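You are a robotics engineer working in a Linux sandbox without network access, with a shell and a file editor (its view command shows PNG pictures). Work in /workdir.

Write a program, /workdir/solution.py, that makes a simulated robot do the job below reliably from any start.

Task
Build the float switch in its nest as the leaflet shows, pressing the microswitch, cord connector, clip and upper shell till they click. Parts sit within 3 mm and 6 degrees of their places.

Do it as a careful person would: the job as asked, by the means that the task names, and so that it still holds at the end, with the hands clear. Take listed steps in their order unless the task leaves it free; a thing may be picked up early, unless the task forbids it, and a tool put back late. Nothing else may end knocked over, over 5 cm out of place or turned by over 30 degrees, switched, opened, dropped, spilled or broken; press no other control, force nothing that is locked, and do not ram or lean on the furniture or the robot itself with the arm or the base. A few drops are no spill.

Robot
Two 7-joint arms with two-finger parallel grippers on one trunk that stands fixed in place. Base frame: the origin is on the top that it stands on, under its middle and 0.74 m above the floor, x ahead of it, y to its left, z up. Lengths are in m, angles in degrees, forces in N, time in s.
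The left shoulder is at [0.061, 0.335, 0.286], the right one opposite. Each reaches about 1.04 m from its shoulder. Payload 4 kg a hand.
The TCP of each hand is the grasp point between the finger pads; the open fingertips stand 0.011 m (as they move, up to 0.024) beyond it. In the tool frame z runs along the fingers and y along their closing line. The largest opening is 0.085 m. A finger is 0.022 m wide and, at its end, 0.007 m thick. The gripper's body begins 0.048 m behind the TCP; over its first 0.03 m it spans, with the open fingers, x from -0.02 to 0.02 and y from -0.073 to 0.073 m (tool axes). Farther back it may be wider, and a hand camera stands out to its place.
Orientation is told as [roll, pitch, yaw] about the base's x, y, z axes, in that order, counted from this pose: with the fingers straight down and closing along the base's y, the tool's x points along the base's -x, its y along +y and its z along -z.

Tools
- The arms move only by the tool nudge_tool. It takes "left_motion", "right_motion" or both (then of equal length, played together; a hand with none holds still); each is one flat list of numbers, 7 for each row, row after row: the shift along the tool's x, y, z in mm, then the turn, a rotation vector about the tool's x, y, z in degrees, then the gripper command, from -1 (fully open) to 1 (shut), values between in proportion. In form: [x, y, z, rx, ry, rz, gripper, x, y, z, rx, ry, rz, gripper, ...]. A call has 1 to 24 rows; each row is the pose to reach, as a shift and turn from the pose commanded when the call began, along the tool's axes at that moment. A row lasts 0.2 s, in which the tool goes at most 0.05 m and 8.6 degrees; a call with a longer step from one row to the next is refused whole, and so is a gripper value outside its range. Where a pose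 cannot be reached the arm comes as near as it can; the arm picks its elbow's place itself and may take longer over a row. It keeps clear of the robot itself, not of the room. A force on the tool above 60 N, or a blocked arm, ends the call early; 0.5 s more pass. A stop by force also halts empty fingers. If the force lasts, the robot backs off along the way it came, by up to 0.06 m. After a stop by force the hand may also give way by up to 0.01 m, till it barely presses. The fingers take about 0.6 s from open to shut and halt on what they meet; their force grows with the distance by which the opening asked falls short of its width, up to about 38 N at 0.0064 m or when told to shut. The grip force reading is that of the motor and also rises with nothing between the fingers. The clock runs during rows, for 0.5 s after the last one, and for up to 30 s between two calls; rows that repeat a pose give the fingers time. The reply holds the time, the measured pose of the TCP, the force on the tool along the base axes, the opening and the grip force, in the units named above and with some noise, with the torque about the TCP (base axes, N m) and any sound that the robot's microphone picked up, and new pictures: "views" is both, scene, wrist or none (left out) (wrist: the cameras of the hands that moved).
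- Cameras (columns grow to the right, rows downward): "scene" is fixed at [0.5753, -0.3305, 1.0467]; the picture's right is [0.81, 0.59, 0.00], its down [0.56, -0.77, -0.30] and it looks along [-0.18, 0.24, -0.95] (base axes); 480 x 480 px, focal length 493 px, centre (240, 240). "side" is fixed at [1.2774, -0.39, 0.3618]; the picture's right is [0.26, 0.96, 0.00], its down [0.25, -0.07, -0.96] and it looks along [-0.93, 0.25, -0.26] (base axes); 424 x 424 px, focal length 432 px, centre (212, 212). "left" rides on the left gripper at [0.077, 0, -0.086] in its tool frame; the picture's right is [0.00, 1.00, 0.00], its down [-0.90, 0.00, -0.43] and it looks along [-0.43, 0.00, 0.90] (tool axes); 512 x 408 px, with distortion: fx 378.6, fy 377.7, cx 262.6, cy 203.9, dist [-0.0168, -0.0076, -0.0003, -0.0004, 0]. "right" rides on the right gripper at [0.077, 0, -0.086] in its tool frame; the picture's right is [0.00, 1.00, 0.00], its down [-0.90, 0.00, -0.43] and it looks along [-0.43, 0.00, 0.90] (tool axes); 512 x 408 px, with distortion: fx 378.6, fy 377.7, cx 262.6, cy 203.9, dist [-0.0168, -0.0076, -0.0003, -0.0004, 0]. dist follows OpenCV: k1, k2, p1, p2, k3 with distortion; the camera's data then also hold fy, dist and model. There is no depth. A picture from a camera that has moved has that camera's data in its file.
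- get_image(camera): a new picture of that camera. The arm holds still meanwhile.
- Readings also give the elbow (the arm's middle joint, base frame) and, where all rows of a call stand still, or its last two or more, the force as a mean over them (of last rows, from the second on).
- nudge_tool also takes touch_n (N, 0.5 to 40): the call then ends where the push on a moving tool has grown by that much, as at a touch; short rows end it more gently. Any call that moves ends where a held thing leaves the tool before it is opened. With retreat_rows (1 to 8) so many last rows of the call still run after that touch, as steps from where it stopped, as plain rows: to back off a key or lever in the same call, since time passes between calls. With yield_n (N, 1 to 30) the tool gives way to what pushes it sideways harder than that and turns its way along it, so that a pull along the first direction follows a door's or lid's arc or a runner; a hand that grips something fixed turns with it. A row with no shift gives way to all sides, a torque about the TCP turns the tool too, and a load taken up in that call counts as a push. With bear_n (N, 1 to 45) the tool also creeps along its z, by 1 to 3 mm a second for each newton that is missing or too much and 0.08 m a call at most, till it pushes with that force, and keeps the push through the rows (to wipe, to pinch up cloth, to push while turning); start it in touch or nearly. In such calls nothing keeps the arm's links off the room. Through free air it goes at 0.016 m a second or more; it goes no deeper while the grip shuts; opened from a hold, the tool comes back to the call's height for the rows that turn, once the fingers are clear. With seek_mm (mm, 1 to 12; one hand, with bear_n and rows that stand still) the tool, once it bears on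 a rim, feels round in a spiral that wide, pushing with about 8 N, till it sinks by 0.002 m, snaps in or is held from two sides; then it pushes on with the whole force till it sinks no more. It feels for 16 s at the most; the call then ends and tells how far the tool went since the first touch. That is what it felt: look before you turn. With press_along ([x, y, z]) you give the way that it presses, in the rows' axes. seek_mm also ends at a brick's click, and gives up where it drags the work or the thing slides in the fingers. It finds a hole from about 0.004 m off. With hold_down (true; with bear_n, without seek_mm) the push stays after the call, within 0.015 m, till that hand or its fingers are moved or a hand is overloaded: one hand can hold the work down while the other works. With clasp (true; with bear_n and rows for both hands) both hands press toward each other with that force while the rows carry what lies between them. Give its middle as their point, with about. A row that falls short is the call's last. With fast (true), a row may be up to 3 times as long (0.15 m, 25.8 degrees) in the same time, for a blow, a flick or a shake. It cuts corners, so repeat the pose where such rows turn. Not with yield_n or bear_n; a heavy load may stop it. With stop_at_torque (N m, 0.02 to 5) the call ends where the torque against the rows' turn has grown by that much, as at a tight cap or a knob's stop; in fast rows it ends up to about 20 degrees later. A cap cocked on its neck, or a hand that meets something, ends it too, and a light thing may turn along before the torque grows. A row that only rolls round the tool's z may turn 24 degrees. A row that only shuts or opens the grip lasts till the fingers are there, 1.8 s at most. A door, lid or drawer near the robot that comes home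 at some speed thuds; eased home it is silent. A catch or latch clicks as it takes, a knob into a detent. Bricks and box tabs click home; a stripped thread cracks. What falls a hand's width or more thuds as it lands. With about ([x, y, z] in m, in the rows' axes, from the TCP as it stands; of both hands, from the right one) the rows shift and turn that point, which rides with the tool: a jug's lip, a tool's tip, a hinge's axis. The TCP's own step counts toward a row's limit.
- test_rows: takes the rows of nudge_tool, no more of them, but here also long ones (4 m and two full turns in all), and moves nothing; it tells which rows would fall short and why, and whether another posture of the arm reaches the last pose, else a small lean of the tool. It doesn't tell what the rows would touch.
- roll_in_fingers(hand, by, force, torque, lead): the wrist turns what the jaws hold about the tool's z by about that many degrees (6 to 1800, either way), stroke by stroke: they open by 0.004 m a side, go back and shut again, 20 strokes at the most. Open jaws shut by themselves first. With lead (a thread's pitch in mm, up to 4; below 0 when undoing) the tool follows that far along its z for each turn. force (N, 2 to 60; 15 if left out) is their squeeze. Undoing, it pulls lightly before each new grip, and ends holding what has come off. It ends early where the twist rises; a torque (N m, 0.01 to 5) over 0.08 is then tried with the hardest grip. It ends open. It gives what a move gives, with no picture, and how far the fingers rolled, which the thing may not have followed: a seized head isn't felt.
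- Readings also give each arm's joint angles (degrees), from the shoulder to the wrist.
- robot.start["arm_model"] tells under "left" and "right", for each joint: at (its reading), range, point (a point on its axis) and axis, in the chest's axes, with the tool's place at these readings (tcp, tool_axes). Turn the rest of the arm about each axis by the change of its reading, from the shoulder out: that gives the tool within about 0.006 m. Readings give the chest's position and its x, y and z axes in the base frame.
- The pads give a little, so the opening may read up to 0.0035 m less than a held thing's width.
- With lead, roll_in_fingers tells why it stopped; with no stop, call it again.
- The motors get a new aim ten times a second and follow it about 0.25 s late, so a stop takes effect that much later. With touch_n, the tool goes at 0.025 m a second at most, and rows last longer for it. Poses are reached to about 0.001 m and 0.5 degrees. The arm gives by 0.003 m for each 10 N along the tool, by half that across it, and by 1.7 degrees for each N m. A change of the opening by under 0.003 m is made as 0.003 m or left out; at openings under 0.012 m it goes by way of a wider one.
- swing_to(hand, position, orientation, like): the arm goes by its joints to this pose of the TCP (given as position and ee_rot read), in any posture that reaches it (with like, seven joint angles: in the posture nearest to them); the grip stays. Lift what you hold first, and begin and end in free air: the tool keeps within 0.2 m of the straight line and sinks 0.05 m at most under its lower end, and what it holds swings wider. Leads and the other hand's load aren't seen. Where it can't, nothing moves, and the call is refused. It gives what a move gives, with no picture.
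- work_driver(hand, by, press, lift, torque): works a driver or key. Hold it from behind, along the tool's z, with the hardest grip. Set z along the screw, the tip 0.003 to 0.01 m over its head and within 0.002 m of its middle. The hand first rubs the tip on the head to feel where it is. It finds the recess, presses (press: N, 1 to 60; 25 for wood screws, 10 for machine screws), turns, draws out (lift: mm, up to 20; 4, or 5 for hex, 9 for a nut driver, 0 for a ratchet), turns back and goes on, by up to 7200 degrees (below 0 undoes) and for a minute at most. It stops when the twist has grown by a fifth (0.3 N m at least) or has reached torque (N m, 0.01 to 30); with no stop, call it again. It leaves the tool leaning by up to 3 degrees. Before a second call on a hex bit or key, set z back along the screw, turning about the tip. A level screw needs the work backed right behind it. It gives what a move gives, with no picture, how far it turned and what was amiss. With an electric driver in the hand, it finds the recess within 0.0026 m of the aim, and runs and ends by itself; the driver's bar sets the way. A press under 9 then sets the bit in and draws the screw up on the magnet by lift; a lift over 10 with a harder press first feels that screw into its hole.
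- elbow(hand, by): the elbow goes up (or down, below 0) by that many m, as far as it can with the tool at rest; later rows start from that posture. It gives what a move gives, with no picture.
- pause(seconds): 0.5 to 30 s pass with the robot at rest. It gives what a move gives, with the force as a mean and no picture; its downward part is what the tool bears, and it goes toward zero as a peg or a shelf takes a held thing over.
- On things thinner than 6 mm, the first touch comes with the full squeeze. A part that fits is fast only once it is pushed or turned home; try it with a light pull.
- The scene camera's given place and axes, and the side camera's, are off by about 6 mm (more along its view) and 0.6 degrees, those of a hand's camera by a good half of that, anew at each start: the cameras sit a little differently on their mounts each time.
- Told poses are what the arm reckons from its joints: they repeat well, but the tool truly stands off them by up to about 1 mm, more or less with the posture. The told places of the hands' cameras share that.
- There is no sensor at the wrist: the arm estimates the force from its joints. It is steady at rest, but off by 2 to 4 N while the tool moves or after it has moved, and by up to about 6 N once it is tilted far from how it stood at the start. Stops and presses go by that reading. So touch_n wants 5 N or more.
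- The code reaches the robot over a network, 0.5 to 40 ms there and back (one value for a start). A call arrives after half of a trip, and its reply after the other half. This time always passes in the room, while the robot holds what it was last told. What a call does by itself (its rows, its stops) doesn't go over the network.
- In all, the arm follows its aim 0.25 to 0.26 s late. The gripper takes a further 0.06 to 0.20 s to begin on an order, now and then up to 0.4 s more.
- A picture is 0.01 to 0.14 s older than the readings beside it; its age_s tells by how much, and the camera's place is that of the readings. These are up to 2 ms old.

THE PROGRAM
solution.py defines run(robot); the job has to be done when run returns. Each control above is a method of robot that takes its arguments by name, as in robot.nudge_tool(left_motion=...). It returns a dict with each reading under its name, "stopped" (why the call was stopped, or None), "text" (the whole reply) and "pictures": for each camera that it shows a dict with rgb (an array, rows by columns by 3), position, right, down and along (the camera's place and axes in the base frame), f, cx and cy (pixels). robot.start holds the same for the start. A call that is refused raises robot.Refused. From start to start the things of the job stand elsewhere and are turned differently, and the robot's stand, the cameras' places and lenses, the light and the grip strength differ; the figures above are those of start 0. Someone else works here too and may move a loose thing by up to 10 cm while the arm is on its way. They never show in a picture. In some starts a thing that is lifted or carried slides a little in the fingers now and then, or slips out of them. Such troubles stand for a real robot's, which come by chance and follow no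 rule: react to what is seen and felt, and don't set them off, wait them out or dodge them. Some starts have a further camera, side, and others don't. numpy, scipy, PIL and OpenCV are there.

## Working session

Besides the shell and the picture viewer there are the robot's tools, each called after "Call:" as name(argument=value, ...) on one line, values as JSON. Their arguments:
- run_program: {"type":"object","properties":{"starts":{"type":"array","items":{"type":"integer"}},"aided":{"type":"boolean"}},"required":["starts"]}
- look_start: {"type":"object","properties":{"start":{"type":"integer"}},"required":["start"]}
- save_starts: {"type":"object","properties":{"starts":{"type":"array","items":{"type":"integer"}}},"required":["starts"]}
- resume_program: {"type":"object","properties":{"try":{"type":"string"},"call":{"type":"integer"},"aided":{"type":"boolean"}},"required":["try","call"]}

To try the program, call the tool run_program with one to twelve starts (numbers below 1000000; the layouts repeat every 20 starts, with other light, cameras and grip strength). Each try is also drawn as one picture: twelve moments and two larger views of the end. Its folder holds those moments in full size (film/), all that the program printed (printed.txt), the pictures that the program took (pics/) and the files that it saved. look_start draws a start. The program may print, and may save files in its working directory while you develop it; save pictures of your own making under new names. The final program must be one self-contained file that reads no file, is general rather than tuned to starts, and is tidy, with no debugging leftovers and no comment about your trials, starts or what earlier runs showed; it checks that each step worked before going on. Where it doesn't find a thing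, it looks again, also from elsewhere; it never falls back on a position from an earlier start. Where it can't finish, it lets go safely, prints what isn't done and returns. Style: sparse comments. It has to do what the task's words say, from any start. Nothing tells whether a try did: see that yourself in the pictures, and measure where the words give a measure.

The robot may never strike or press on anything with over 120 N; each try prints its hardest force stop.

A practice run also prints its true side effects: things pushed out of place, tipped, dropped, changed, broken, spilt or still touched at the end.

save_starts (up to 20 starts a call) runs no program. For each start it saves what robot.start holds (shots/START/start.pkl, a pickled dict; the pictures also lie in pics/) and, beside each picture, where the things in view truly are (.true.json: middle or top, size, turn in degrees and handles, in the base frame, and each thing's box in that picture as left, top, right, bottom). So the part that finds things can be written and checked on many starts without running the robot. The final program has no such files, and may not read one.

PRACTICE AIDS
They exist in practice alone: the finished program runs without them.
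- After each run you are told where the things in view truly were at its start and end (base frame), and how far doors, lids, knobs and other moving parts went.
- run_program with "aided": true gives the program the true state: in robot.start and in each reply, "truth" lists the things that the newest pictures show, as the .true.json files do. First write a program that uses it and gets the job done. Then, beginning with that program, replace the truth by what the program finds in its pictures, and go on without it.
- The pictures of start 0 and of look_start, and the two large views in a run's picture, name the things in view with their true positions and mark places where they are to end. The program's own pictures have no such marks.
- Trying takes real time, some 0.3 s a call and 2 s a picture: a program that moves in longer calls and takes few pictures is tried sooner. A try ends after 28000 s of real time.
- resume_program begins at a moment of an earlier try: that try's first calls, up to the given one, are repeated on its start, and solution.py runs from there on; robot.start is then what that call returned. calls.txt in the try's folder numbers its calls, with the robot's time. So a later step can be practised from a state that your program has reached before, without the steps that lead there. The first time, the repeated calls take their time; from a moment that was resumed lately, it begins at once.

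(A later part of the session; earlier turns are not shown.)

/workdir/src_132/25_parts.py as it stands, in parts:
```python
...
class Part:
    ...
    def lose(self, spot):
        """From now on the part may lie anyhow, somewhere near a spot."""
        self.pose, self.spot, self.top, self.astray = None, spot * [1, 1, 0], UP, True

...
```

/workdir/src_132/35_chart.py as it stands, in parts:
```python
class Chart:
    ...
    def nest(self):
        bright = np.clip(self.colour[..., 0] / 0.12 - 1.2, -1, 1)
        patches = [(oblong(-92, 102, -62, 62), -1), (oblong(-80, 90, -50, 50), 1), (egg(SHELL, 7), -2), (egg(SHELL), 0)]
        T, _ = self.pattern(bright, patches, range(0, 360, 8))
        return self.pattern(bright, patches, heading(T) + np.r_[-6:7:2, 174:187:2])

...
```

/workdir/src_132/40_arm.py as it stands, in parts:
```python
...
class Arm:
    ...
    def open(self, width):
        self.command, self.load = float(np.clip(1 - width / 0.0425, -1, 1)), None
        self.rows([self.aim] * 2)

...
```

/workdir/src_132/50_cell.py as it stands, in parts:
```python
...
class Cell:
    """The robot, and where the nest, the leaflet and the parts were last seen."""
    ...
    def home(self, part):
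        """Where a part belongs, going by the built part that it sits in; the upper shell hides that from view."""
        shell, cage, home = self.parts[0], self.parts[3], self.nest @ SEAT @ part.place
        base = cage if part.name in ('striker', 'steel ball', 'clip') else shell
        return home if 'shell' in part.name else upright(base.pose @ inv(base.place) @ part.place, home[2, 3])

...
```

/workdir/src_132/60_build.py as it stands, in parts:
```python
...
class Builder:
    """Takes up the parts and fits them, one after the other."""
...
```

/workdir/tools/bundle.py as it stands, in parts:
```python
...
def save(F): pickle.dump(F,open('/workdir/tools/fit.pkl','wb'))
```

```bash
cd /workdir && cat src/10_head.py src/25_parts.py
```

```text
"""Builds the float switch in its nest, in the leaflet's order.

Parts are found by colour, measured by fitting edge models to the hand cameras'
pictures, measured again in the fingers, set in and, where they snap, pressed
till the microphone reports the click.
"""
import collections
import contextlib
import copy
import functools
import itertools
import math

import cv2
import numpy as np
from numpy.linalg import inv
from scipy import ndimage
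from scipy.spatial import ConvexHull
from scipy.spatial.transform import Rotation

MM = 0.001
UP = np.array([0.0, 0.0, 1.0])


class Trouble(Exception):
    """A step went wrong in a way that another attempt may mend."""


# ---------------------------------------------------------------- geometry

def frame(R=np.eye(3), p=(0, 0, 0)):
    T = np.eye(4)
    T[:3, :3], T[:3, 3] = R, p
    return T


def shift(x=0.0, y=0.0, z=0.0):
    return frame(p=(x, y, z))


def turn(x=0.0, y=0.0, z=0.0):
    return frame(Rotation.from_euler('xyz', [x, y, z], degrees=True).as_matrix())


def apply(T, pts):
    return np.asarray(pts) @ T[:3, :3].T + T[:3, 3]


def twist(v):
    return frame(Rotation.from_rotvec(v[3:]).as_matrix(), v[:3])


def rotvec(T):
    return Rotation.from_matrix(T[:3, :3]).as_rotvec(degrees=True)


def heading(T):
    return math.degrees(math.atan2(T[1, 0], T[0, 0]))


def lean(T):
    return math.degrees(math.acos(np.clip(T[2, 2], -1, 1)))


def angle(A, B):
    return np.linalg.norm(rotvec(inv(A) @ B))


def upright(T, z=0.0):
    return shift(T[0, 3], T[1, 3], z) @ turn(z=heading(T))


def wrap(a):
    return (a + 180) % 360 - 180


def unit(v):
    return v / np.maximum(np.linalg.norm(v, axis=-1, keepdims=True), 1e-12)


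DOWN = frame(np.diag([-1.0, 1.0, -1.0]))

# ---------------------------------------------------------------- the job's things (mm)
# Each stands on z = 0 with +x toward the cord's end of the float.

SHELL = (-24.85, 26.35, 32.95, 17.9)
SIDES = (-1, 1)
REVERSIBLE = ('microswitch', 'cord connector', 'striker')


def nest_solids():
    return [box(-79.6, 89.6, -49.7, 49.7, 0.2, 7.2), box(58, 70.7, -7.7, 7.7, 7.8, 13.5),
            wall(SHELL, [(0.7, 7.8), (6.15, 7.8), (6.15, 12.7), (2.15, 12.7), (0.7, 10.8)])]


def lower_shell_solids():
    solids = [wall(SHELL, [(-3, 0), (0, 0), (0, 13.8), (-3, 13.8)], notch=5),
              loft([level(egg(SHELL, -0.5), 0.1), level(egg(SHELL, -0.5), 3.9)]),
              box(15.2, 31, -12.85, 12.85, 3.9, 9.9), box(-44.4, -41.3, -8, 8, 3.9, 8.9)]
    for s in SIDES:
        solids += [box(-32.9, -6.9, s * 14, s * 17, 3.9, 8.9), box(5.7, 8.6, s * 5, s * 13, 3.9, 8.9),
                   loft([level(circle(26, s * 9.5, r, 12), z) for r, z in ((1.35, 9.9), (1.35, 15.3), (0.5, 17))])]
    return solids


def switch_solids():
    solids = [box(-7.85, 7.85, -13.85, 13.85, 0, 10.3), box(-10.4, -7.85, -2.9, 2.9, 2.7, 7.4)]
    for s in SIDES:
        solids += [box(7.85, 12, s * 2.7, s * 7.3, 4, 4.8),
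                   loft([level(circle(3, s * 9.45, 1.95, 10), z) for z in (-0.02, 10.32)])]
    return solids


def connector_solids():
    sockets = [loft([np.insert(circle(s * 3.5, 8, 2.5, 10), 0, x, axis=1) for x in (14.5, 15.45)]) for s in SIDES]
    return [rounded_box(-2.55, 15, -7.9, 7.9, 0, 16, 1.8), box(-11.85, -2.6, -4.2, 4.2, 0, 16),
            box(-13.9, -11.85, -6.35, 6.35, 0, 16)] + sockets


def cage_solids():
    def flared(outline):
        return loft([level(outline(flare), z) for flare, z in ((0, 2.3), (0, 14.3), (1.1, 16))])
    solids = [box(-23, 23, -13.5, 13.5, 0, 2.3), flared(lambda f: oblong(-23, -19.5 - f, -11.1, 11.1))]
    for s in SIDES:
        solids += [flared(lambda f: oblong(-23, 23, *sorted((s * (10 + f), s * 13.5)))),
                   flared(lambda f: oblong(19.4, 23, *sorted((s * (3.6 + f), s * 10))))]
    return solids


def striker_solids():
    return [box(-7.35, -2.55, -9.1, 9.1, 0.2, 19.7), box(-2.55, 7.8, -2.95, 2.95, 0.2, 19.7)]


def clip_solids():
    solids = [box(-22.9, 22.9, -13.35, 13.35, 13.1, 15.6)]
    for s in SIDES:
        solids += [box(-12, 12, s * 13.9, s * 16.7, 0, 16), box(-22.9, 22.9, s * 10.4, s * 13.35, 4.5, 13.1),
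                   box(23.35, 26, s * 4.4, s * 10, 0, 16), box(-26, -23.35, s * 4.4, s * 10, 0, 16)]
    return solids


def upper_shell_solids():
    shape = (-24.9, 28.95, 32.8, 20.4)
    dome = [level(egg(shape, 7.8 * (math.cos(a) - 1)), 20 + 8.7 * math.sin(a)) for a in np.radians(range(0, 91, 15))]
    rim = [(-5.4, 4.2), (-1.4, 4.2), (-1.4, 0), (0, 0), (0, 13), (-5.4, 13)]
    return [wall(shape, rim, notch=4.9), loft([level(egg(shape), 13)] + dome)]


class Part:
    """A part: how it looks, how it is held and where it belongs.

    place is its x and z in the lower shell, grip the x of the fingertips and their usual and greatest height,
    colour its mean over a disc of radius core, press the x at which a part that snaps is pushed home,
    way the x and z from its place at which it has the most room on the way down, release how far over its place
    it is let go and slack how far off it may sit. The striker is left 1.3 mm short of the cage's end wall,
    which would kick it back at any jolt, and so has less slack. The upper shell comes down behind the clip
    and moves forward before it reaches the connector.
    """

    def __init__(self, name, model, place, grip, width, colour, core, press=None, way=(), release=-0.5, slack=2.4,
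                 turns=(0,)):
        self.name, self.model, self.turns, self.release, self.slack = name, model, turns, release * MM, slack * MM
        self.place = shift(place[0] * MM, 0, place[1] * MM)
        self.grip_x, self.grip_z, self.grip_limit = np.multiply(grip, MM)
        self.width, self.core, self.colour = width * MM, core * MM, np.array(colour)
        self.way = np.array([*way, (0, release)]) * MM
        self.press = None if press is None else np.array([press * MM, 0, model.high[2]])
        self.radius = np.linalg.norm(model.vertices[:, :2], axis=1).max()
        self.round, self.vivid = isinstance(model, MirrorBall), np.linalg.norm(colour[1:]) > 0.5
        self.least = 0.18 if self.round else 0.4
        self.flip = shift(z=model.low[2] + model.high[2]) @ turn(x=180) if name in REVERSIBLE else None
        self.half_turn = shift(*model.middle) @ turn(z=180) @ shift(*-model.middle)
        self.printed, self.small = name == 'microswitch', self.radius < 0.035 and not self.round
        self.pose, self.spot, self.top = None, None, UP
        self.loose, self.astray, self.misses, self.steps = press is not None, False, 0, 0

    def lose(self, spot):
        """From now on the part may lie anyhow, somewhere near a spot."""
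        self.pose, self.spot, self.top, self.astray = None, spot * [1, 1, 0], UP, True

    def lies(self):
        """All the ways in which it can rest on the bench, with its middle over the origin."""
        return [np.eye(4)] if self.round else [turn(z=yaw) @ T for T in self.model.lies for yaw in range(0, 360, 12)]

    def distinct(self, hits, most, apart):
        """The poses of the first hits that differ from each other by some degrees or stand elsewhere."""
        kept, middle = [], np.r_[self.model.middle, 1]
        for _, T in hits[:400]:
            twins = [T] if self.flip is None else [T, T @ self.flip]
            if len(kept) < most and all(min(angle(twin, S) for twin in twins) > apart
                                        or np.linalg.norm((T - S) @ middle) > 0.008 for S in kept):
                kept.append(T)
        return kept

    def mismatch(self, colour, in_nest=False):
        """How far a colour is from its own; in the nest the light is dimmer and bluer."""
        strength, off = np.linalg.norm(self.colour[1:]), colour - self.colour
        slack = np.array([0.09 + 0.25 * strength, 0.015 + 0.22 * strength, 0.015 + 0.22 * strength])
        return (((off - in_nest * np.clip(off, [-0.5, 0, 0], [0, 0, 0.06])) / slack) ** 2).sum(-1)


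def leaflet_parts():
    """The parts in the leaflet's order."""
    return [
        Part('lower shell', Model(lower_shell_solids()), place=(0, 0), release=-2,
             grip=(-24, 6.5, 10), width=52, colour=(-0.3, -0.5, 0.66), core=17),
        Part('microswitch', Model(switch_solids()), place=(23, 10), press=1,
             grip=(0, 5, 6.5), width=28, colour=(-0.42, 0.11, 0.07), core=9),
        Part('cord connector', Model(connector_solids()), place=(56.3, 6), press=-6, way=[(-0.8, 5), (0, 2.5)],
             grip=(8.5, 4, 11), width=16, colour=(-0.18, 0.05, 0.12), core=7),
        Part('ball cage', Model(cage_solids()), place=(-17.8, 4.2), release=-2,
             grip=(0, 10.8, 12), width=27, colour=(0.2, 0.08, 0.04), core=14),
        Part('striker', Model(striker_solids()), place=(2.5, 6.6), way=[(-1.3, 5), (0, 2.5)], release=-2, slack=1.1,
             grip=(-5, 14.5, 15.5), width=18, colour=(-0.25, -0.6, -0.32), core=5),
        Part('steel ball', MirrorBall(9.5), place=(-21, 6.6), release=7.5, slack=1.3, turns=range(0, 180, 20),
             grip=(0, 7, 8.3), width=19, colour=(0.25, 0.07, 0.08), core=5),
        Part('clip', Model(clip_solids()), place=(-17.8, 16), press=0, release=1.5, turns=(0, 180),
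             grip=(0, 5, 11), width=33, colour=(0.1, 0.27, -1.15), core=12),
        Part('upper shell', Model(upper_shell_solids(), seam=13), place=(0, 9.5), press=0,
             way=[(-2.2, 15), (-0.7, 11.5), (-0.7, 5), (0, 2.5)],
             grip=(-24, 6, 15), width=57, colour=(-0.05, 1.0, 0.03), core=17)]


# ---------------------------------------------------------------- the gripper (mm, tool frame)

CAMERA = shift(0.0768, 0, -0.0861) @ turn(y=-25.49) @ turn(z=90)


def tip_reach(width):
    """How far the fingertips stand beyond the TCP at an opening (m)."""
    return math.sqrt(0.05715 ** 2 - (width / 2 - 0.0056) ** 2) - 0.03255


def pad_model(width):
    half, tip = width / 2 / MM, tip_reach(width) / MM
    a = np.radians(range(0, 91, 30))
    side = np.vstack([[(11, tip - 37.5)], np.c_[6 + 5 * np.cos(a), tip - 5 + 5 * np.sin(a)]])
    outline = np.vstack([side, side[::-1] * [-1, 1]])
    return Model([loft([np.insert(outline, 1, y, axis=1) for y in sorted((s * (half + y0), s * (half + y1)))[::-1]])
                  for s in SIDES for y0, y1 in ((0, 1.55), (1.55, 6.6))])


def finger_model(width):
    """Blocks that cover the fingers, to tell what they hide."""
    half, tip = width / 2 / MM, tip_reach(width) / MM
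    return Model([box(-x, x, s * half, s * (half + y), tip - z0, tip - z1) for s in SIDES
                  for x, y, z0, z1 in ((11, 6.6, 38, 0), (8, 15, 45, 6), (14, 42, 75, 39))])


def finger_points(width):
    """Points on the leading faces of the fingers."""
    half, tip = width / 2, tip_reach(width)
    return np.array([(x * MM, s * (half + y * MM), tip - z * MM) for s in SIDES
                     for xs, ys, z in ((11, (0, 6.6), 0), (8, (11, 15), 7), (14, (20, 31, 42), 39))
                     for x in np.linspace(-xs, xs, 5) for y in ys])
```

```bash
cd /workdir && cat src/40_arm.py; cat tools/build.py; cat tools/x_drop.py tools/x_slip.py
```

```text
# ---------------------------------------------------------------- arms

def hand_spheres(opening):
    """Spheres (x, y, z, radius in the tool frame) that cover the gripper and its cameras."""
    half = opening / 2
    rows = [(0, 0, -0.125, 0.045), (0, 0, -0.08, 0.043), (0.077, 0, -0.092, 0.028), (0.05, 0, -0.12, 0.025),
            (0.05, 0.025, -0.165, 0.032), (0.05, -0.025, -0.165, 0.032), (-0.05, 0, -0.11, 0.028)]
    for s in (-1, 1):
        rows += [(0, s * (half + 0.005), 0.005, 0.013), (0, s * (half + 0.012), -0.02, 0.017),
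                 (0, s * (half * 0.5 + 0.033), -0.055, 0.022)]
    return np.array(rows)


HAND_POINTS = np.vstack([sphere[:3] + sphere[3] * unit(np.array(list(itertools.product((-1, 0, 1), repeat=3))))
                         for sphere in hand_spheres(0)[:7]])
MAST = np.array([(0, 0, 0.03, 0.06), (0.055, 0, 0.09, 0.04), (-0.08, 0, 0.1, 0.05)]
                + [(-0.005 - 0.2 * z, 0, z, 0.035) for z in np.arange(0.1, 0.7, 0.04)])
HEAD = np.array([(-0.1, 0, 0.72, 0.11)])
MARGIN = 0.008


def gap(a, b):
    """Least distance between two sets of spheres."""
    return (np.linalg.norm(a[:, None, :3] - b[None, :, :3], axis=2) - a[:, None, 3] - b[None, :, 3]).min()


class Chain:
    """Kinematics of one arm in the base frame."""

    def __init__(self, start, side):
        m = start['arm_model'][side]
        chest = frame(np.array(start['chest axes'], float).T, start['chest position'])
        self.mirror = 1 if side == 'right' else -1
        self.at = np.array(m['at'], float)
        self.low, self.high = np.array(m['range'], float).T
        self.point = apply(chest, m['point'])
        self.axis = unit(np.array(m['axis'], float) @ chest[:3, :3].T)
        self.tool = chest @ frame(Rotation.from_matrix(np.array(m['tool_axes']).T).as_matrix(), m['tcp'])
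        self.K = np.array([np.cross(np.eye(3), a) for a in self.axis])
        self.K2 = self.K @ self.K
        self.foot = self.point[0, :2]

    def forward(self, q):
        a = np.radians(q - self.at)[:, None, None]
        steps = np.eye(3) + np.sin(a) * self.K + (1 - np.cos(a)) * self.K2
        R, t = np.eye(3), np.zeros(3)
        pts, axes = np.empty((7, 3)), np.empty((7, 3))
        for i in range(7):
            pts[i], axes[i] = R @ self.point[i] + t, R @ self.axis[i]
            R = R @ steps[i]
            t = pts[i] - R @ self.point[i]
        return frame(R, t) @ self.tool, pts, axes

    def solve(self, T, swivel=0.0, seed=None):
        """Elbow-up joint angles for a tool pose, with the third joint at swivel; None if out of reach."""
        wrist = T[:3, 3] - 0.3095 * T[:3, 2]
        out = wrist - [*self.foot, self.point[1, 2]]
        span = np.linalg.norm(out)
        if not 0.247 < span < 0.728:
            return None
        if seed is None:
            j1 = self.mirror * math.degrees(math.atan2(out[1], out[0]))
            j4 = 180 - math.degrees(math.acos((0.2758 - span ** 2) / 0.2645))
            j2 = math.degrees(math.acos(out[2] / span) - math.acos((0.0783 + span ** 2) / (0.8416 * span)))
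            j7 = wrap(self.mirror * heading(T) - j1)
            seed = [j1, j2, 0, j4, 0, 180 - j2 - j4, j7]
        q = np.array(seed, float)
        free = np.arange(7) != 2
        for _ in range(60):
            q[2] += np.clip(swivel - q[2], -10, 10)
            now, pts, axes = self.forward(q)
            e = np.r_[T[:3, 3] - now[:3, 3], 0.3 * np.radians(rotvec(T @ inv(now)))]
            if np.linalg.norm(e) < 1e-4 and q[2] == swivel:
                q[6] = wrap(q[6])
                return q if self.within(q) else None
            J = np.vstack([np.cross(axes, now[:3, 3] - pts).T, 0.3 * axes.T])[:, free]
            dq = J.T @ np.linalg.solve(J @ J.T + 2e-5 * np.eye(6), e)
            q[free] += np.degrees(dq * min(1, 0.3 / np.abs(dq).max()))
        return None

    def within(self, q):
        """Whether a posture keeps off the joints' limits and off a straight wrist, where the elbow swings about."""
        margin = np.array([5, 5, 5, 1, 5, 3, 8])
        return bool(np.all(q > self.low + margin) and np.all(q < self.high - margin) and q[5] > 15)

    def spheres(self, q, opening=0.085):
        """Spheres over the base, the links and the hand, and the tool's pose."""
        T, pts, _ = self.forward(q)
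        base = np.array([(*self.foot, z, 0.055) for z in np.arange(0.03, 0.32, 0.045)])
        links = [np.c_[np.linspace(pts[a], pts[b], n)[1:], np.full(n - 1, r)]
                 for a, b, n, r in ((1, 3, 9, 0.058), (3, 5, 8, 0.053), (5, 6, 5, 0.046))]
        hand = hand_spheres(opening)
        hand[:, :3] = apply(T, hand[:, :3])
        return base, np.vstack(links), hand, T


class Arm:
    """One arm: its readings, its camera, straight moves of the tool and planned swings."""

    def __init__(self, cell, side):
        self.cell, self.side = cell, side
        self.chain = Chain(cell.robot.start, side)
        self.command, self.load = -1.0, None
        self.mount, self.calibrated = np.eye(4), False
        self.offset, self.stray, self.gaps, self.lift = np.zeros(3), np.eye(4), [], 0.0
        self.aim = self.pose
        self.register(cell.robot.start['pictures'][side])

    def read(self, key):
        return np.array(self.cell.last[f'{self.side}_{key}'], float)

    @property
    def pose(self):
        return shift(*self.read('position') - self.offset) @ turn(*self.read('ee_rot')) @ DOWN

    @property
    def joints(self):
        return self.read('joint angles')

    @property
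    def width(self):
        return float(self.read('width'))

    @property
    def other(self):
        return next(a for a in self.cell.arms if a is not self)

    def register(self, picture):
        """Splits what the told TCP and the told camera disagree by into an offset in the room and one on the hand."""
        tool = told_pose(picture) @ inv(CAMERA)
        self.gaps.append(np.c_[np.eye(3), tool[:3, :3], self.read('position') - tool[:3, 3]])
        # While the hand points down, the two can't be told apart in height; the one in the room is small.
        height = np.clip(np.array(self.gaps)[:, 2, 6].mean(), -0.0003, 0.0012)
        prior = np.diag([0.15, 0.15, 10, 0.3, 0.3, 0.1]) @ np.c_[np.eye(6), [0, 0, height, 0, 0, 0]]
        rows = np.vstack([prior, *self.gaps])
        offset, on_hand = np.split(np.linalg.lstsq(rows[:, :6], rows[:, 6], rcond=None)[0], 2)
        offset = offset - self.lift * UP
        self.aim = shift(*self.offset - offset) @ self.aim
        self.offset, self.stray = offset, inv(CAMERA) @ shift(*on_hand) @ CAMERA

    def correct(self, by):
        """From now on the hand is taken to stand higher by so much."""
        self.lift, self.offset, self.aim = self.lift + by, self.offset - by * UP, shift(z=by) @ self.aim

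    def look(self):
        picture = self.cell.robot.get_image(camera=self.side)['pictures'][self.side]
        self.register(picture)
        return View(picture, self)

    def calibrate(self):
        """Finds how the camera sits on the hand from its pictures of the finger pads."""
        found = []
        for width in (0.07, 0.055, 0.04, 0.025, 0.06, 0.045, 0.03):
            self.open(width)
            view, pads = self.look(), pad_model(self.width)
            view.fingers = view.fingers[:0]
            hits = matches(view, pads, [view.tool @ shift(z=z * MM) for z in range(-27, 28, 3)], 0.016, level=False)
            T, share = best_of(fit([view], pads, T, (5, 5, 5, 0.35, 0.35, 0.35), view.tool,
                                   spreads=(4, 3, 2, 1.3, 1, 0.8, 0.8)) for _, T in ranked(hits)[:3])
            mount = inv(CAMERA) @ inv(T) @ view.pose
            note('mount', self.side, mount[:3, 3] / MM, rotvec(mount), share)  # dbg
            if share > 0.45:
                found.append(np.r_[mount[:3, 3], np.radians(rotvec(mount))])
            if len(found) == 4:
                self.mount, self.calibrated = twist(np.median(found, axis=0)), True
                return
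        raise Trouble(f'the {self.side} camera does not show its fingers')

    def check(self):
        stopped = self.cell.last['stopped']
        halted = stopped and 'as was asked' not in stopped
        if halted:
            self.aim = self.pose
        if self.load and self.width < max(self.load.width - 0.005, 0.002):
            part, self.load = self.load.part, None
            part.lose(apply(self.pose, (0, 0, 0.02)))
            raise Trouble(f'the {part.name} slipped out of the fingers')
        if halted:
            raise Trouble(stopped)

    def arrive(self):
        """In free air the commanded pose, which rows count from, is near the measured one."""
        off = inv(self.aim) @ self.pose
        if np.linalg.norm(off[:3, 3]) > 0.0018 or np.linalg.norm(rotvec(off)) > 0.9:
            note('NOTE resync', pose_text(off))  # dbg
            self.aim = self.pose

    def rows(self, poses, **options):
        """Plays poses of the tool; tells whether it ran to the end rather than stopping at a touch."""
        steps = [inv(self.aim) @ T for T in poses]
        flat = [float(v) for D in steps for v in (*D[:3, 3] / MM, *rotvec(D), self.command)]
        stopped = self.cell.call('nudge_tool', **{f'{self.side}_motion': flat}, **options)['stopped']
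        passed = [self.aim] + self.through(poses, 0.0001) if stopped else poses[-1:]
        here = self.pose[:3, 3]
        self.aim = min(passed, key=lambda T: np.linalg.norm(T[:3, 3] - here))
        self.check()
        return not stopped

    def through(self, poses, pace):
        """Poses at most a pace apart that lead from the commanded one through some others."""
        steps = []
        for a, b in zip([self.aim, *poses], poses):
            D = inv(a) @ b
            v = np.r_[D[:3, 3], np.radians(rotvec(D))]
            n = max(1, math.ceil(np.linalg.norm(v[:3]) / pace), math.ceil(np.linalg.norm(v[3:]) / 0.1))
            steps += [a @ twist(v * i / n) for i in range(1, n + 1)]
        return steps

    def play(self, poses, pace, **options):
        steps = self.through(poses, pace) + [poses[-1]]
        return all(self.rows(steps[i:i + 24], **options) for i in range(0, len(steps), 24))

    def rise(self, by, pace=0.02):
        self.play([shift(z=by) @ self.aim], pace)
        self.arrive()

    def rise_clear(self):
        """Takes the fingers and what they hold above everything on the bench."""
        pts = [finger_points(self.width)]
        if self.load:
            pts.append(apply(self.load.pose, self.load.part.model.vertices))
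        short = self.cell.headroom() - apply(self.pose, np.vstack(pts))[:, 2].min()
        if short > 0.004:
            self.rise(short)

    def approach(self, T):
        """Goes to a pose through what should be free air."""
        if not self.play([T], 0.005, touch_n=9):
            raise Trouble(f'the {self.side} hand met something on its way')
        self.arrive()

    def feel(self, *poses):
        """Goes slowly through some poses and stops at a touch; tells whether it got to the end."""
        return self.play(poses, 0.001, touch_n=7)

    def fingertips_at(self, point):
        """The pose, headed as now, in which the shut fingers point straight down at a point and touch it."""
        return shift(*point + tip_reach(0) * UP) @ turn(z=heading(self.pose @ DOWN)) @ DOWN

    def open(self, width):
        self.command, self.load = float(np.clip(1 - width / 0.0425, -1, 1)), None
        self.rows([self.aim] * 2)

    def clearance(self, q, opening=0.085, others=None):
        """Least distance of the arm in a posture from the room, the mast and the other arm."""
        base, links, hand, _ = self.chain.spheres(q, opening)
        body = np.vstack([links, hand])
        others = self.other.joints if others is None else others
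        fixed = np.vstack([MAST, HEAD, *self.other.chain.spheres(others)[:3]])
        return min(gap(body, fixed), gap(hand, base), self.cell.room_gap(body))

    def path_clear(self, a, b, floor, opening, need):
        n = max(2, int(np.abs(b - a)[:6].max() / 3), int(abs(b[6] - a[6]) / 12))
        for q in np.linspace(a, b, n + 1)[1:]:
            if self.chain.forward(q)[0][2, 3] < floor or self.clearance(q, opening) < need:
                return False
        return True

    def level_path(self, a, b):
        """Postures between two others that keep the tool's height as on a straight line."""
        za, zb = (self.chain.forward(q)[0][2, 3] for q in (a, b))
        mid = (a + b) / 2
        T = self.chain.forward(mid)[0]
        sag = T[2, 3] - (za + zb) / 2
        if abs(sag) < 0.006 + 0.15 * abs(za - zb) or max(abs(a[2]), abs(b[2])) > 50:
            return [b]
        q = self.chain.solve(shift(z=-sag) @ T, mid[2], mid)
        return [b] if q is None else self.level_path(a, q) + self.level_path(q, b)

    def route(self, goal, opening):
        start = self.joints
        ends = [self.chain.forward(q)[0] for q in (start, goal)]
        floor = min(T[2, 3] for T in ends) - 0.012
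        need = min(0.012, self.clearance(start, opening) - 0.003, self.clearance(goal, opening) - 0.003)

        def through(vias):
            path = [start]
            for q in [*vias, goal]:
                path += self.level_path(path[-1], q)
            ok = all(self.path_clear(a, b, floor, opening, need) for a, b in zip(path, path[1:]))
            return path[1:] if ok else None

        path = through([])
        if path:
            return path
        rng = np.random.default_rng(0)
        for draw in range(400):
            spread = 0.04 + draw * 0.0008
            vias = []
            for share in ([rng.uniform(0.2, 0.8)] if draw % 3 == 0 else [rng.uniform(0, 0.3), rng.uniform(0.7, 1)]):
                q = start + share * (goal - start)
                p = self.chain.forward(q)[0][:3, 3] + rng.normal(size=3) * spread * [1, 1, 0]
                p[2] = max(p[2], floor + 0.012) + max(0, rng.normal() * (spread - 0.06))
                via = self.chain.solve(shift(*p) @ DOWN @ turn(z=180), float(np.clip(q[2], -40, 40)))
                if via is None:
                    via = self.chain.solve(shift(*p) @ DOWN @ turn(z=90), float(np.clip(q[2], -40, 40)))
                if via is not None:
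                    via[6] = (start[6] if share < 0.3 else goal[6]) if len(vias) or share < 0.3 else q[6]
                    vias.append(via)
            if vias and all(self.clearance(q, opening) > need for q in vias):
                path = through(vias)
                if path:
                    return path
        raise Trouble(f'no free way for the {self.side} arm')

    def swing(self, q, splits=2):
        """Goes to a posture by the joints; where that is refused, in two halves."""
        T = self.chain.forward(q)[0]
        rpy = Rotation.from_matrix((T @ DOWN)[:3, :3]).as_euler('xyz', degrees=True)
        try:
            self.cell.call('swing_to', hand=self.side, position=(T[:3, 3] + self.offset).tolist(),
                           orientation=rpy.tolist(), like=q.tolist())
        except self.cell.robot.Refused:
            if not splits:
                raise
            self.swing((self.joints + q) / 2, splits - 1)
            return self.swing(q, splits - 1)
        self.aim = T
        self.arrive()
        self.check()

    def posture(self, poses, opening, margin, others):
        """Joint angles for the first pose, with an elbow that suits all of the poses, and a cost."""
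        cost = None
        for swivel in (0, 20, -20, 40, -40):
            qs = []
            for T in poses:
                q = self.chain.solve(T, swivel, qs[-1] if qs else None)
                if q is None or (qs and abs(q[6] - qs[-1][6]) > 90):
                    break
                qs.append(q)
            else:
                room = min(self.clearance(q, opening, others) for q in qs)
                if room > margin:
                    return qs[0], abs(swivel) / 40 + max(0, 0.04 - room) / 0.02
                cost = math.inf
        return None, cost

    def rests(self):
        """Folded postures that hold the hand high."""
        turns = (30, 60, 5) if self.side == 'left' else (-55, -20, 10)
        return [np.array([j1, -6, 0, 66, 0, 108, np.clip(self.joints[6], -150, 150)]) for j1 in turns]

    def go(self, goal):
        if np.abs(goal - self.joints).max() > 1.5:
            self.rise_clear()
            for q in self.route(goal, max(self.width, 0.03)):
                self.swing(q)

    def park(self):
        if self.pose[2, 3] < 0.5:
            self.go(next((q for q in self.rests() if self.clearance(q) > 0.02), self.rests()[0]))


import glob,sys,re
src=''.join(open(f).read() for f in sorted(glob.glob('/workdir/src/*.py')))
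if 'final' in sys.argv:
    src=''.join(l for l in src.splitlines(True) if not l.rstrip().endswith('# dbg'))
else:
    src+=open('/workdir/tools/dbg.py').read()
    for f in sys.argv[1:]: src+=open(f).read()
compile(src,'solution.py','exec')
open('/workdir/solution.py','w').write(src); print(len(src.splitlines()),'lines')

_pick = Builder.pick
_DROPS = collections.Counter()
MODE, TIMES, WHICH = 'bench', 1, None
def _dropping_pick(self, part):
    arm = _pick(self, part)
    if arm.load.lie is not None or _DROPS[part.name] >= TIMES or (WHICH and part.name not in WHICH):
        return arm
    _DROPS[part.name] += 1
    rng = np.random.default_rng(int(abs(arm.pose[:2, 3].sum()) * 1e6))
    cell, load = self.cell, arm.load
    if MODE == 'nest':
        _, q, rest, load.pose = min(self.deliveries(arm, part, load.pose, arm.joints), key=lambda o: o[0])
        cell.bring(arm, q, rest)
    back = arm.aim
    for _ in range(30):
        if MODE == 'nest':
            T = shift(*rng.uniform(-1, 1, 2) * (0.025, 0.025)) @ back @ turn(0, rng.uniform(-10, 10), rng.uniform(-20, 20))
        else:
            big = 0.3 if 'shell' in part.name or part.round else 1
            T = back @ turn(big * rng.uniform(-35, 35), big * rng.uniform(-50, 50), 0)
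        q, cost, rest = cell.reach(arm, [T], 0.06)
        if cost < 1.5 and np.abs(q - arm.joints).max() < 70:
            cell.bring(arm, q, rest)
            break
    arm.open(load.width + 0.012)
    arm.open(0)
    part.lose(apply(arm.pose, (0, 0, 0.02)))
    raise Trouble(f'TEST DROP of the {part.name}')
Builder.pick = _dropping_pick

_insert = Builder.insert
_DROPS = collections.Counter()
def _dropping_insert(self, arm):
    cell, load, part = self.cell, arm.load, arm.load.part
    if _DROPS[part.name] >= 1:
        return _insert(self, arm)
    _DROPS[part.name] += 1
    rng = np.random.default_rng(int(abs(arm.pose[:2, 3].sum()) * 1e6))
    _, q, rest, load.pose = min(self.deliveries(arm, part, load.pose, arm.joints), key=lambda o: o[0])
    cell.bring(arm, q, rest)
    cell.update(arm.look())
    above = cell.top() + 0.006 - cell.home(part)[2, 3] + rng.choice([0, 0, 0.015])
    big = rng.choice([0.2, 1, 1])
    off = shift(*big * rng.uniform(-0.004, 0.004, 2), above) @ turn(0, big * rng.uniform(-4, 4), big * rng.uniform(-8, 8))
    arm.approach(cell.home(part) @ off @ inv(load.pose))
    note('TEST DROP', part.name, pose_text(off))
    arm.open(load.width + 0.008)
    part.lose(apply(arm.pose, (0, 0, 0.02)))
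    raise Trouble(f'TEST DROP of the {part.name}')
Builder.insert = _dropping_insert
```

```bash
cd /workdir && python3 tools/build.py final && rm -rf __pycache__ && cmp solution.py view/final_132.py && ls runs/133_start402 && cat runs/133_start402/printed.txt | head -30; sed -n 55,110p runs/133_start402/calls.txt | cut -c1-220; ls runs/133_start402/pics | sed -n 1,200p | tr '\n' ' '
```

```text
2002 lines
calls.txt
film
film.png
pics
printed.txt
solution.py
Trouble: the microswitch slipped out of the fingers
Trouble: stopped in row 2 (right hand): the force on the tool passed its limit at 60 N (the readings are from after the stop); the commanded pose is now the measured one
Trouble: no hand could grip the microswitch where it lay
Trouble: no hand could grip the microswitch where it lay
Trouble: no hand could grip the microswitch where it lay
Trouble: no hand could grip the microswitch where it lay
Trouble: no hand could grip the microswitch where it lay
Trouble: no hand could grip the microswitch where it lay
Trouble: no hand could grip the microswitch where it lay
Trouble: no hand could grip the microswitch where it lay
Trouble: no hand could grip the microswitch where it lay
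Trouble: no hand could grip the microswitch where it lay
Trouble: no hand could grip the microswitch where it lay
Trouble: no hand could grip the microswitch where it lay
Trouble: no hand could grip the microswitch where it lay
Trouble: no hand could grip the microswitch where it lay
Not done: microswitch, cord connector, ball cage, striker, steel ball, clip, upper shell
55 77.2 s nudge_tool
56 77.3 s get_image
57 79.1 s nudge_tool
58 80.4 s nudge_tool
59 80.5 s get_image
60 81.8 s nudge_tool
61 81.9 s get_image
62 84.7 s swing_to
63 85.7 s nudge_tool
64 86.6 s swing_to
65 88.1 s nudge_tool
66 88.2 s get_image
67 99.6 s swing_to
68 99.7 s get_image
69 108.3 s swing_to
70 109.5 s nudge_tool
71 109.5 s get_image
72 112.7 s nudge_tool
73 112.8 s get_image
74 114.6 s nudge_tool
75 115.8 s nudge_tool
76 117.3 s nudge_tool
77 118.2 s swing_to
78 119.9 s nudge_tool
79 120.0 s get_image
80 130.6 s swing_to
81 130.6 s get_image
82 136.6 s get_image
83 146.9 s swing_to
84 147.0 s get_image
85 153.6 s swing_to
86 153.6 s get_image
87 164.1 s swing_to
88 164.1 s get_image
89 170.2 s get_image
90 181.1 s swing_to
91 181.1 s get_image
92 188.0 s swing_to
93 188.1 s get_image
94 198.7 s swing_to
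95 198.8 s get_image
96 204.7 s get_image
97 215.3 s swing_to
98 215.4 s get_image
99 222.4 s swing_to
100 222.4 s get_image
101 233.4 s swing_to
102 233.4 s get_image
103 239.7 s get_image
104 250.1 s swing_to
105 250.1 s get_image
106 256.8 s swing_to
107 256.9 s get_image
108 267.4 s swing_to
109 267.4 s get_image
110 273.2 s get_image
000_left.json 000_left.png 000_right.json 000_right.png 000_scene.json 000_scene.png 000_side.json 000_side.png 006_scene.json 006_scene.png 010_left.json 010_left.png 012_left.json 012_left.png 014_left.json 014_left.png 016_left.json 016_left.png 017_left.json 017_left.png 023_right.json 023_right.png 025_right.json 025_right.png 027_right.json 027_right.png 029_right.json 029_right.png 030_right.json 030_right.png 033_right.json 033_right.png 037_right.json 037_right.png 039_right.json 039_right.png 043_right.json 043_right.png 045_right.json 045_right.png 048_right.json 048_right.png 050_right.json 050_right.png 054_right.json 054_right.png 057_right.json 057_right.png 061_right.json 061_right.png 064_right.json 064_right.png 067_right.json 067_right.png 070_right.json 070_right.png 072_right.json 072_right.png 078_right.json 078_right.png 081_right.json 081_right.png 085_right.json 085_right.png 087_right.json 087_right.png 094_right.json 094_right.png 097_right.json 097_right.png 098_right.json 098_right.png 101_right.json 101_right.png 103_right.json 103_right.png 106_right.json 106_right.png 107_right.json 107_right.png 110_right.json 110_right.png 112_right.json 112_right.png 115_right.json 115_right.png 116_right.json 116_right.png 119_right.json 119_right.png 121_right.json 121_right.png 124_right.json 124_right.png 125_right.json 125_right.png 128_right.json 128_right.png 130_right.json 130_right.png 133_right.json 133_right.png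 134_right.json 134_right.png 137_right.json 137_right.png 139_right.json 139_right.png 142_right.json 142_right.png 143_right.json 143_right.png 146_right.json 146_right.png 148_right.json 148_right.png 151_right.json 151_right.png 152_right.json 152_right.png 154_right.json 154_right.png 
```

```bash
cd /workdir && python3 -c "
from PIL import Image
fs=['064','067','070','072','078','081']
im=Image.new('RGB',(512*3,408*2))
for k,f in enumerate(fs):
    im.paste(Image.open(f'runs/133_start402/pics/{f}_right.png').convert('RGB'),(512*(k%3),408*(k//3)))
im.save('view/s402.png')
"
```

```text
(no output)
```

View /workdir/view/s402.png

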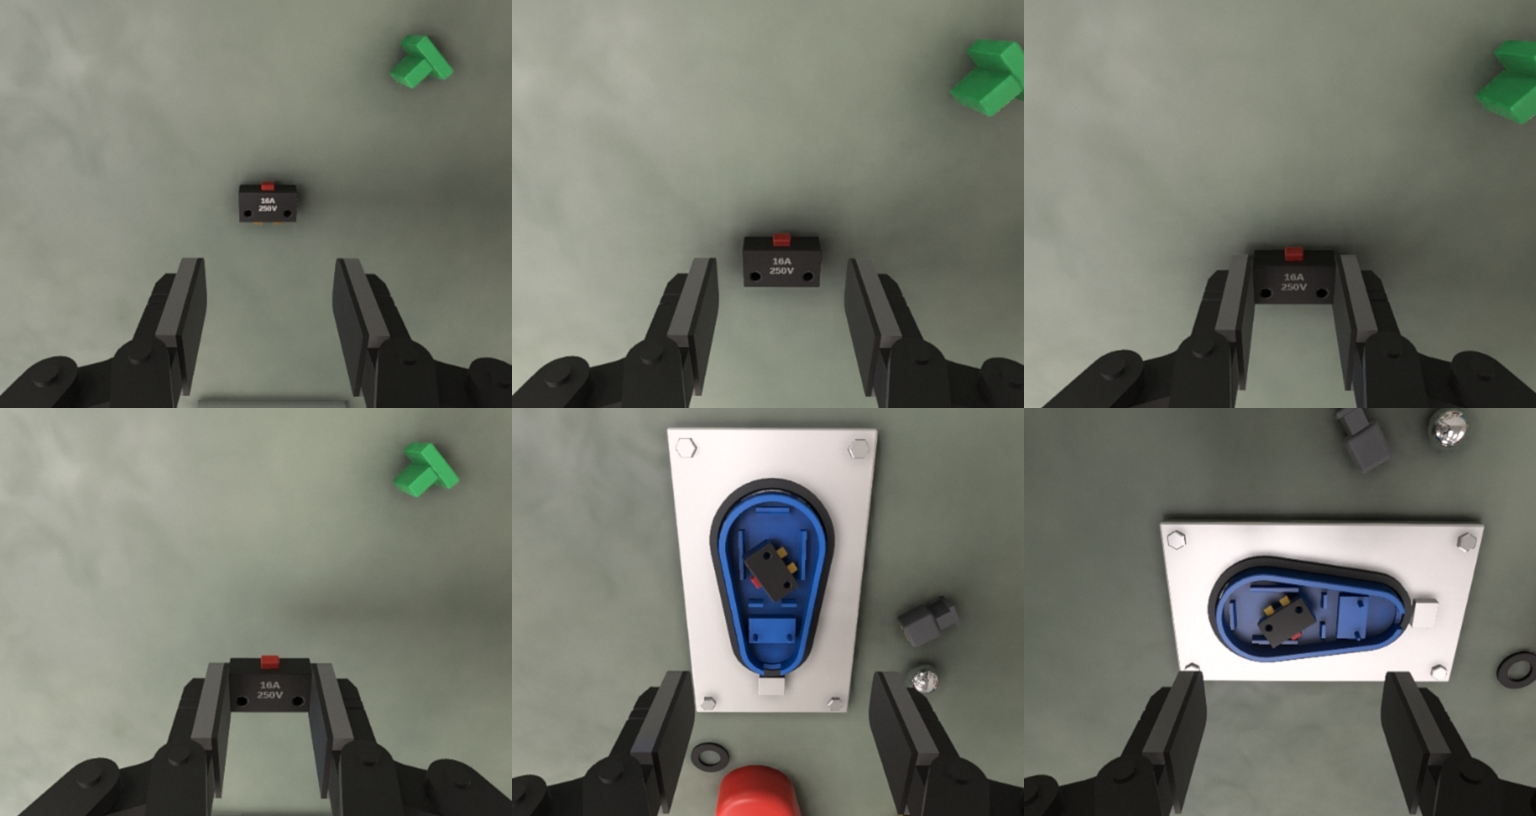

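```bash
cd /workdir && python3 -c "
from PIL import Image
fs=['081','085','087','094','097','098']
im=Image.new('RGB',(512*3,408*2))
for k,f in enumerate(fs):
    im.paste(Image.open(f'runs/133_start402/pics/{f}_right.png').convert('RGB'),(512*(k%3),408*(k//3)))
im.save('view/s402b.png')
"; cat tools/dbg.py | head -120
```

```text
import pickle, time as _time
np.set_printoptions(precision=4, suppress=True, linewidth=170)
def note(*a):
    line = ' '.join(str(round(float(x), 3) if isinstance(x, (float, np.floating)) else x) for x in a)
    with open('notes.txt', 'a') as f: f.write(line + '\n')
    if line.startswith(('TROUBLE no click', 'END')): print(line[:110], flush=True)
def pose_text(T):
    return '(%.1f %.1f %.1f | %.1f %.1f %.1f)' % (*T[:3, 3] * 1000, *Rotation.from_matrix(T[:3, :3]).as_euler('xyz', degrees=True))
_TRUTH = {}
VERBOSE = False
def truth_text(cell, p):
    t = _TRUTH.get(p.name.replace('clip', 'cage clip'))
    if not t: return ''
    c = apply(inv(cell.nest @ SEAT), t['centre']) * 1000
    return 'TRUE c(%.1f %.1f %.1f) yaw %.0f tilt %s z %s' % (*c, wrap(t['yaw'] - heading(cell.nest)), t['tilt'], t['foot_top_z'])
def truth_world(p):
    t = _TRUTH.get(p.name.replace('clip', 'cage clip'))
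    return '' if not t else 'TRUE c(%.1f %.1f %.1f) yaw %s tilt %s z %s' % (*np.multiply(t['centre'], 1000), t['yaw'], t['tilt'], t['foot_top_z'])
_KEYS = ('hardest press', 'stops so far', 'time', 'left_', 'right_', 'left joints', 'right joints', 'chest', 'picture', 'truth')
def trace(cell, name, a):
    extra = [l for l in cell.last['text'].split('\n') if l and not l.startswith(_KEYS)]
    if extra: note('   [%s t=%.1f]' % (name, cell.last['time']), ' / '.join(extra)[:400])
_run = run
_CASES = []
_astray = Cell.recognise_astray
def _spy_astray(cell, view, part):
    case = dict(part=part.name, first=len(cell.robot.log) - 1, nest=cell.nest, leaflet=cell.leaflet, side=view.arm.side,
                parts={p.name: (p.pose, p.spot) for p in cell.parts}, built=[p.name for p in cell.built], mount=view.arm.mount)
    t0 = _time.process_time()
    T = _astray(cell, view, part)
    case.update(second=len(cell.robot.log) - 1, found=T, truth=_TRUTH.get(part.name.replace('clip', 'cage clip')))
    note('astray took', _time.process_time() - t0, 'views', case['first'], case['second'])
    _CASES.append(case)
    return T
Cell.recognise_astray = _spy_astray
REPLAY = None
class _Spy:
    def __init__(s, robot):
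        s.r = robot; s.start = robot.start; s.Refused = robot.Refused; s.log = []; s.old = []
        if REPLAY:
            import glob
            s.start, old = pickle.load(open(glob.glob('/workdir/runs/' + REPLAY[0])[0] + '/log.pkl', 'rb'))
            s.old = old[:REPLAY[1]]
    def __getattr__(s, k):
        def f(**a):
            if len(s.log) < len(s.old):
                k0, a0, o = s.old[len(s.log)]
                if k0 != k: raise SystemExit('replay diverged at %d: %s / %s' % (len(s.log), k0, k))
                if len(s.log) == len(s.old) - 1: note('>>>>> LIVE')
            else:
                o = getattr(s.r, k)(**a)
            for t in o.get('truth', []) or []: _TRUTH[t['name']] = t
            s.log.append((k, a, o))
            return o
        return f
def run(robot):
    spy = _Spy(robot); t0 = _time.time()
    try:
        _run(spy)
    finally:
        note('END sim time', max([o.get('time', 0) for _, _, o in spy.log] + [0]), 'calls', len(spy.log), 'real', round(_time.time() - t0))
        pickle.dump(_CASES, open('cases.pkl', 'wb'))
        pickle.dump((dict(spy.start), spy.log), open('log.pkl', 'wb'))
```

View /workdir/view/s402b.png

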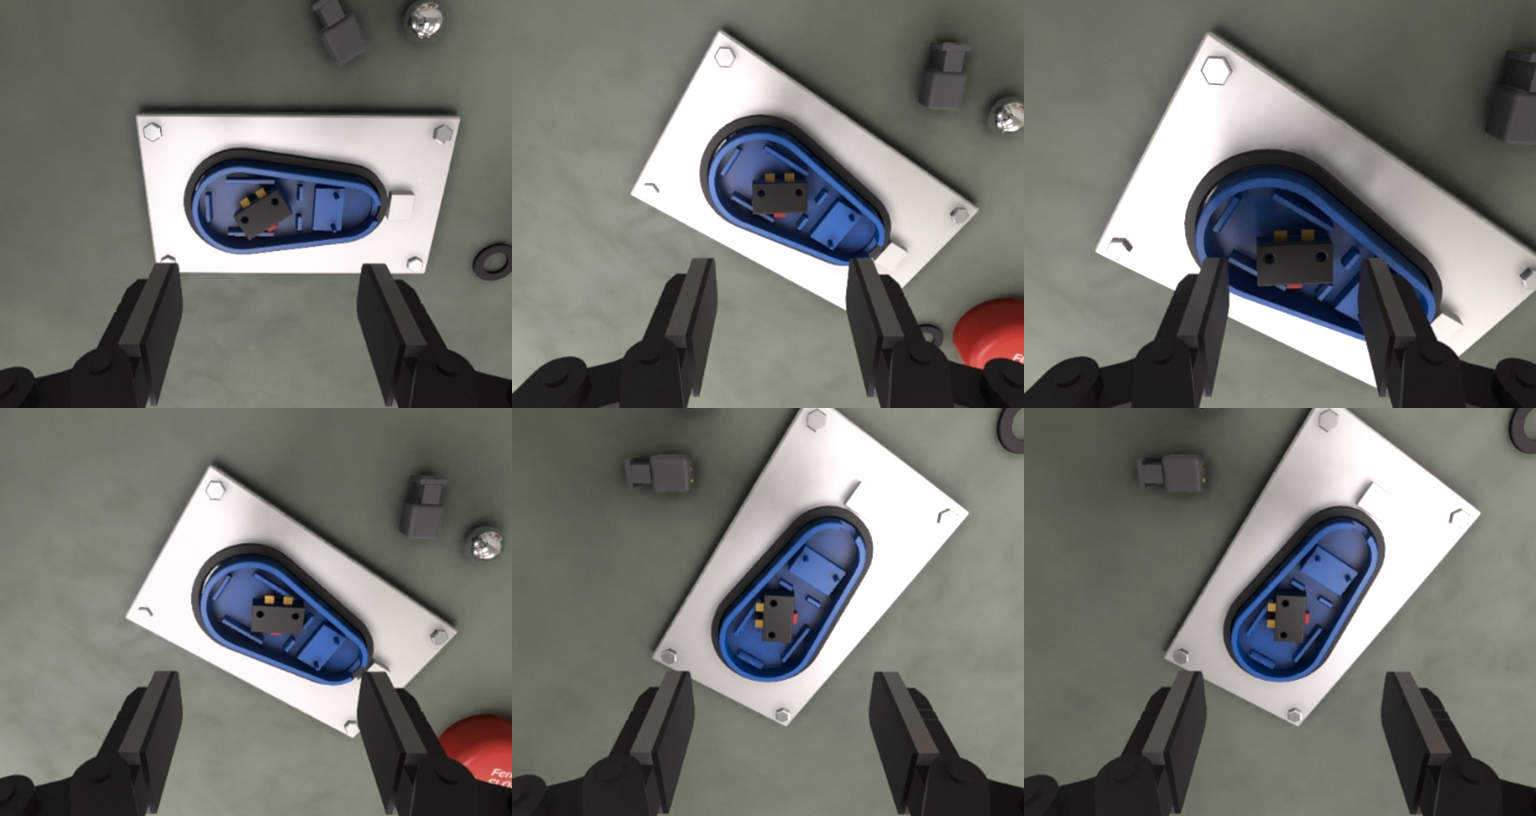

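```bash
cd /workdir && python3 tools/build.py
```

```text
2106 lines
```

Call:
resume_program(try="133_start402", call=66, aided=true)

```text
start 402: the program crashed; ended at 88 s after 0 calls; force stops 0; side effects: none; picture: runs/135_start402/film.png
truly, at the start (base frame, m): lower shell middle [0.35, -0.112, 0.009], turned -92.0 degrees; ball cage middle [0.387, 0.141, 0.008], turned -87.0 degrees; striker middle [0.209, 0.006, 0.01], turned -44.0 degrees; steel ball middle [0.564, 0.045, 0.01], turned -83.0 degrees; microswitch middle [0.273, -0.054, 0.005], turned 0.0 degrees; cord connector middle [0.524, 0.041, 0.008], turned -58.0 degrees; cage clip middle [0.723, 0.064, 0.008], turned -30.0 degrees; upper shell middle [0.7, -0.053, 0.014], turned 21.0 degrees; leaflet middle [0.498, 0.31, 0.133], turned -5.0 degrees
truly, at the end (base frame, m): lower shell middle [0.502, -0.05, 0.017], turned 0.0 degrees; ball cage middle [0.387, 0.141, 0.008], turned -87.0 degrees; striker middle [0.209, 0.006, 0.01], turned -44.0 degrees; steel ball middle [0.564, 0.045, 0.01], turned -83.0 degrees; microswitch middle [0.491, -0.052, 0.02], turned 124.0 degrees; cord connector middle [0.524, 0.041, 0.008], turned -58.0 degrees; cage clip middle [0.723, 0.064, 0.008], turned -30.0 degrees; upper shell middle [0.7, -0.053, 0.014], turned 21.0 degrees; leaflet middle [0.498, 0.31, 0.133], turned -5.0 degrees
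END sim time 0 calls 0 real 0
Traceback (most recent call last):
  File "solution.py", line 2102, in run
    _run(spy)
    ~~~~^^^^^
  File "solution.py", line 2039, in run
    Builder(robot).run()
    ~~~~~~~^^^^^^^
  File "solution.py", line 1659, in __init__
    self.cell, self.shunned = Cell(robot), []
                              ~~~~^^^^^^^
  File "solution.py", line 1182, in __init__
    self.arms = [Arm(self, 'right'), Arm(self, 'left')]
                                     ~~~^^^^^^^^^^^^^^
  File "solution.py", line 891, in __init__
    self.register(cell.robot.start['pictures'][side])
                  ~~~~~~~~~~~~~~~~~~~~~~~~~~~~^^^^^^
KeyError: 'left'
```

```bash
cd /workdir && ls tools; cat > tools/x_fresh.py <<'EOF'

_cell_init = Cell.__init__
def _fresh_init(self, robot):
    robot.start = dict(robot.start); robot.start['pictures'] = dict(robot.start.get('pictures', {}))
    for side in ('left', 'right'):
        robot.start['pictures'][side] = robot.get_image(camera=side)['pictures'][side]
    _cell_init(self, robot)
Cell.__init__ = _fresh_init
_survey = Cell.survey
def _fresh_survey(self):
    _survey(self)
    for k, part in enumerate(self.parts[:BUILT]):
        part.pose, part.loose = self.home(part), False
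        self.built.append(part)
    self.parts[BUILT].lose(self.nest[:3, 3])
Cell.survey = _fresh_survey
BUILT = 1
_undone = Builder.undone
Builder.undone = lambda self: [p for p in _undone(self) if p in self.cell.parts[:BUILT + 1]]
EOF
python3 tools/build.py tools/x_fresh.py
```

```text
ballset.py
base.py
blind.py
build.py
bundle.py
cal_extract.py
calls_m.py
cases.py
cellstub.py
clipstat.py
clipt.py
collect.py
crop.py
dbg.py
dragcov.py
dragrep.py
drift.py
drift2.py
ed.py
endt.py
fingerfit.py
fit.pkl
fit2.pkl
hastruth.py
hov.py
kin.py
land.py
lib.py
mk_sits.py
mkset.py
mont.py
nests.pkl
off.py
pfit.py
recstat.py
recstat2.py
refit.py
rep.py
replay.py
shapes.py
show.py
stat_built.py
t_247.py
t_295.py
t_aim.py
t_back.py
t_c33.py
t_cage.py
t_cal.py
t_cal2.py
t_chart.py
t_clipview.py
t_dir.py
t_empty.py
t_err.py
t_err2.py
t_flip.py
t_home.py
t_hover.py
t_leaf.py
t_leaf2.py
t_leaf3.py
t_lie.py
t_low.py
t_mast.py
t_mc.py
t_mc2.py
t_mc3.py
t_off.py
t_off2.py
t_offs.py
t_orth.py
t_reg.py
t_rest.py
t_room.py
t_scene.py
t_sits.py
t_slid.py
t_slid2.py
t_slid3.py
t_slid4.py
t_slid5.py
t_spots.py
t_strk.py
t_strk2.py
t_survey.py
t_up1.py
t_up2.py
t_up3.py
t_up4.py
t_upcases.py
t_upd.py
t_upper.py
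tl.py
tline.py
up.py
updlib.py
upstat.py
upstat2.py
upstat3.py
winstat.py
x1.py
x_drag.py
x_drop.py
x_flip.py
x_fresh.py
x_ghost.py
x_kick.py
x_kick2.py
x_mid.py
x_peek.py
x_press.py
x_probe.py
x_prov.py
x_rep.py
x_roll.py
x_side.py
x_slip.py
x_two.py
x_window.py
x_window2.py
2125 lines
```

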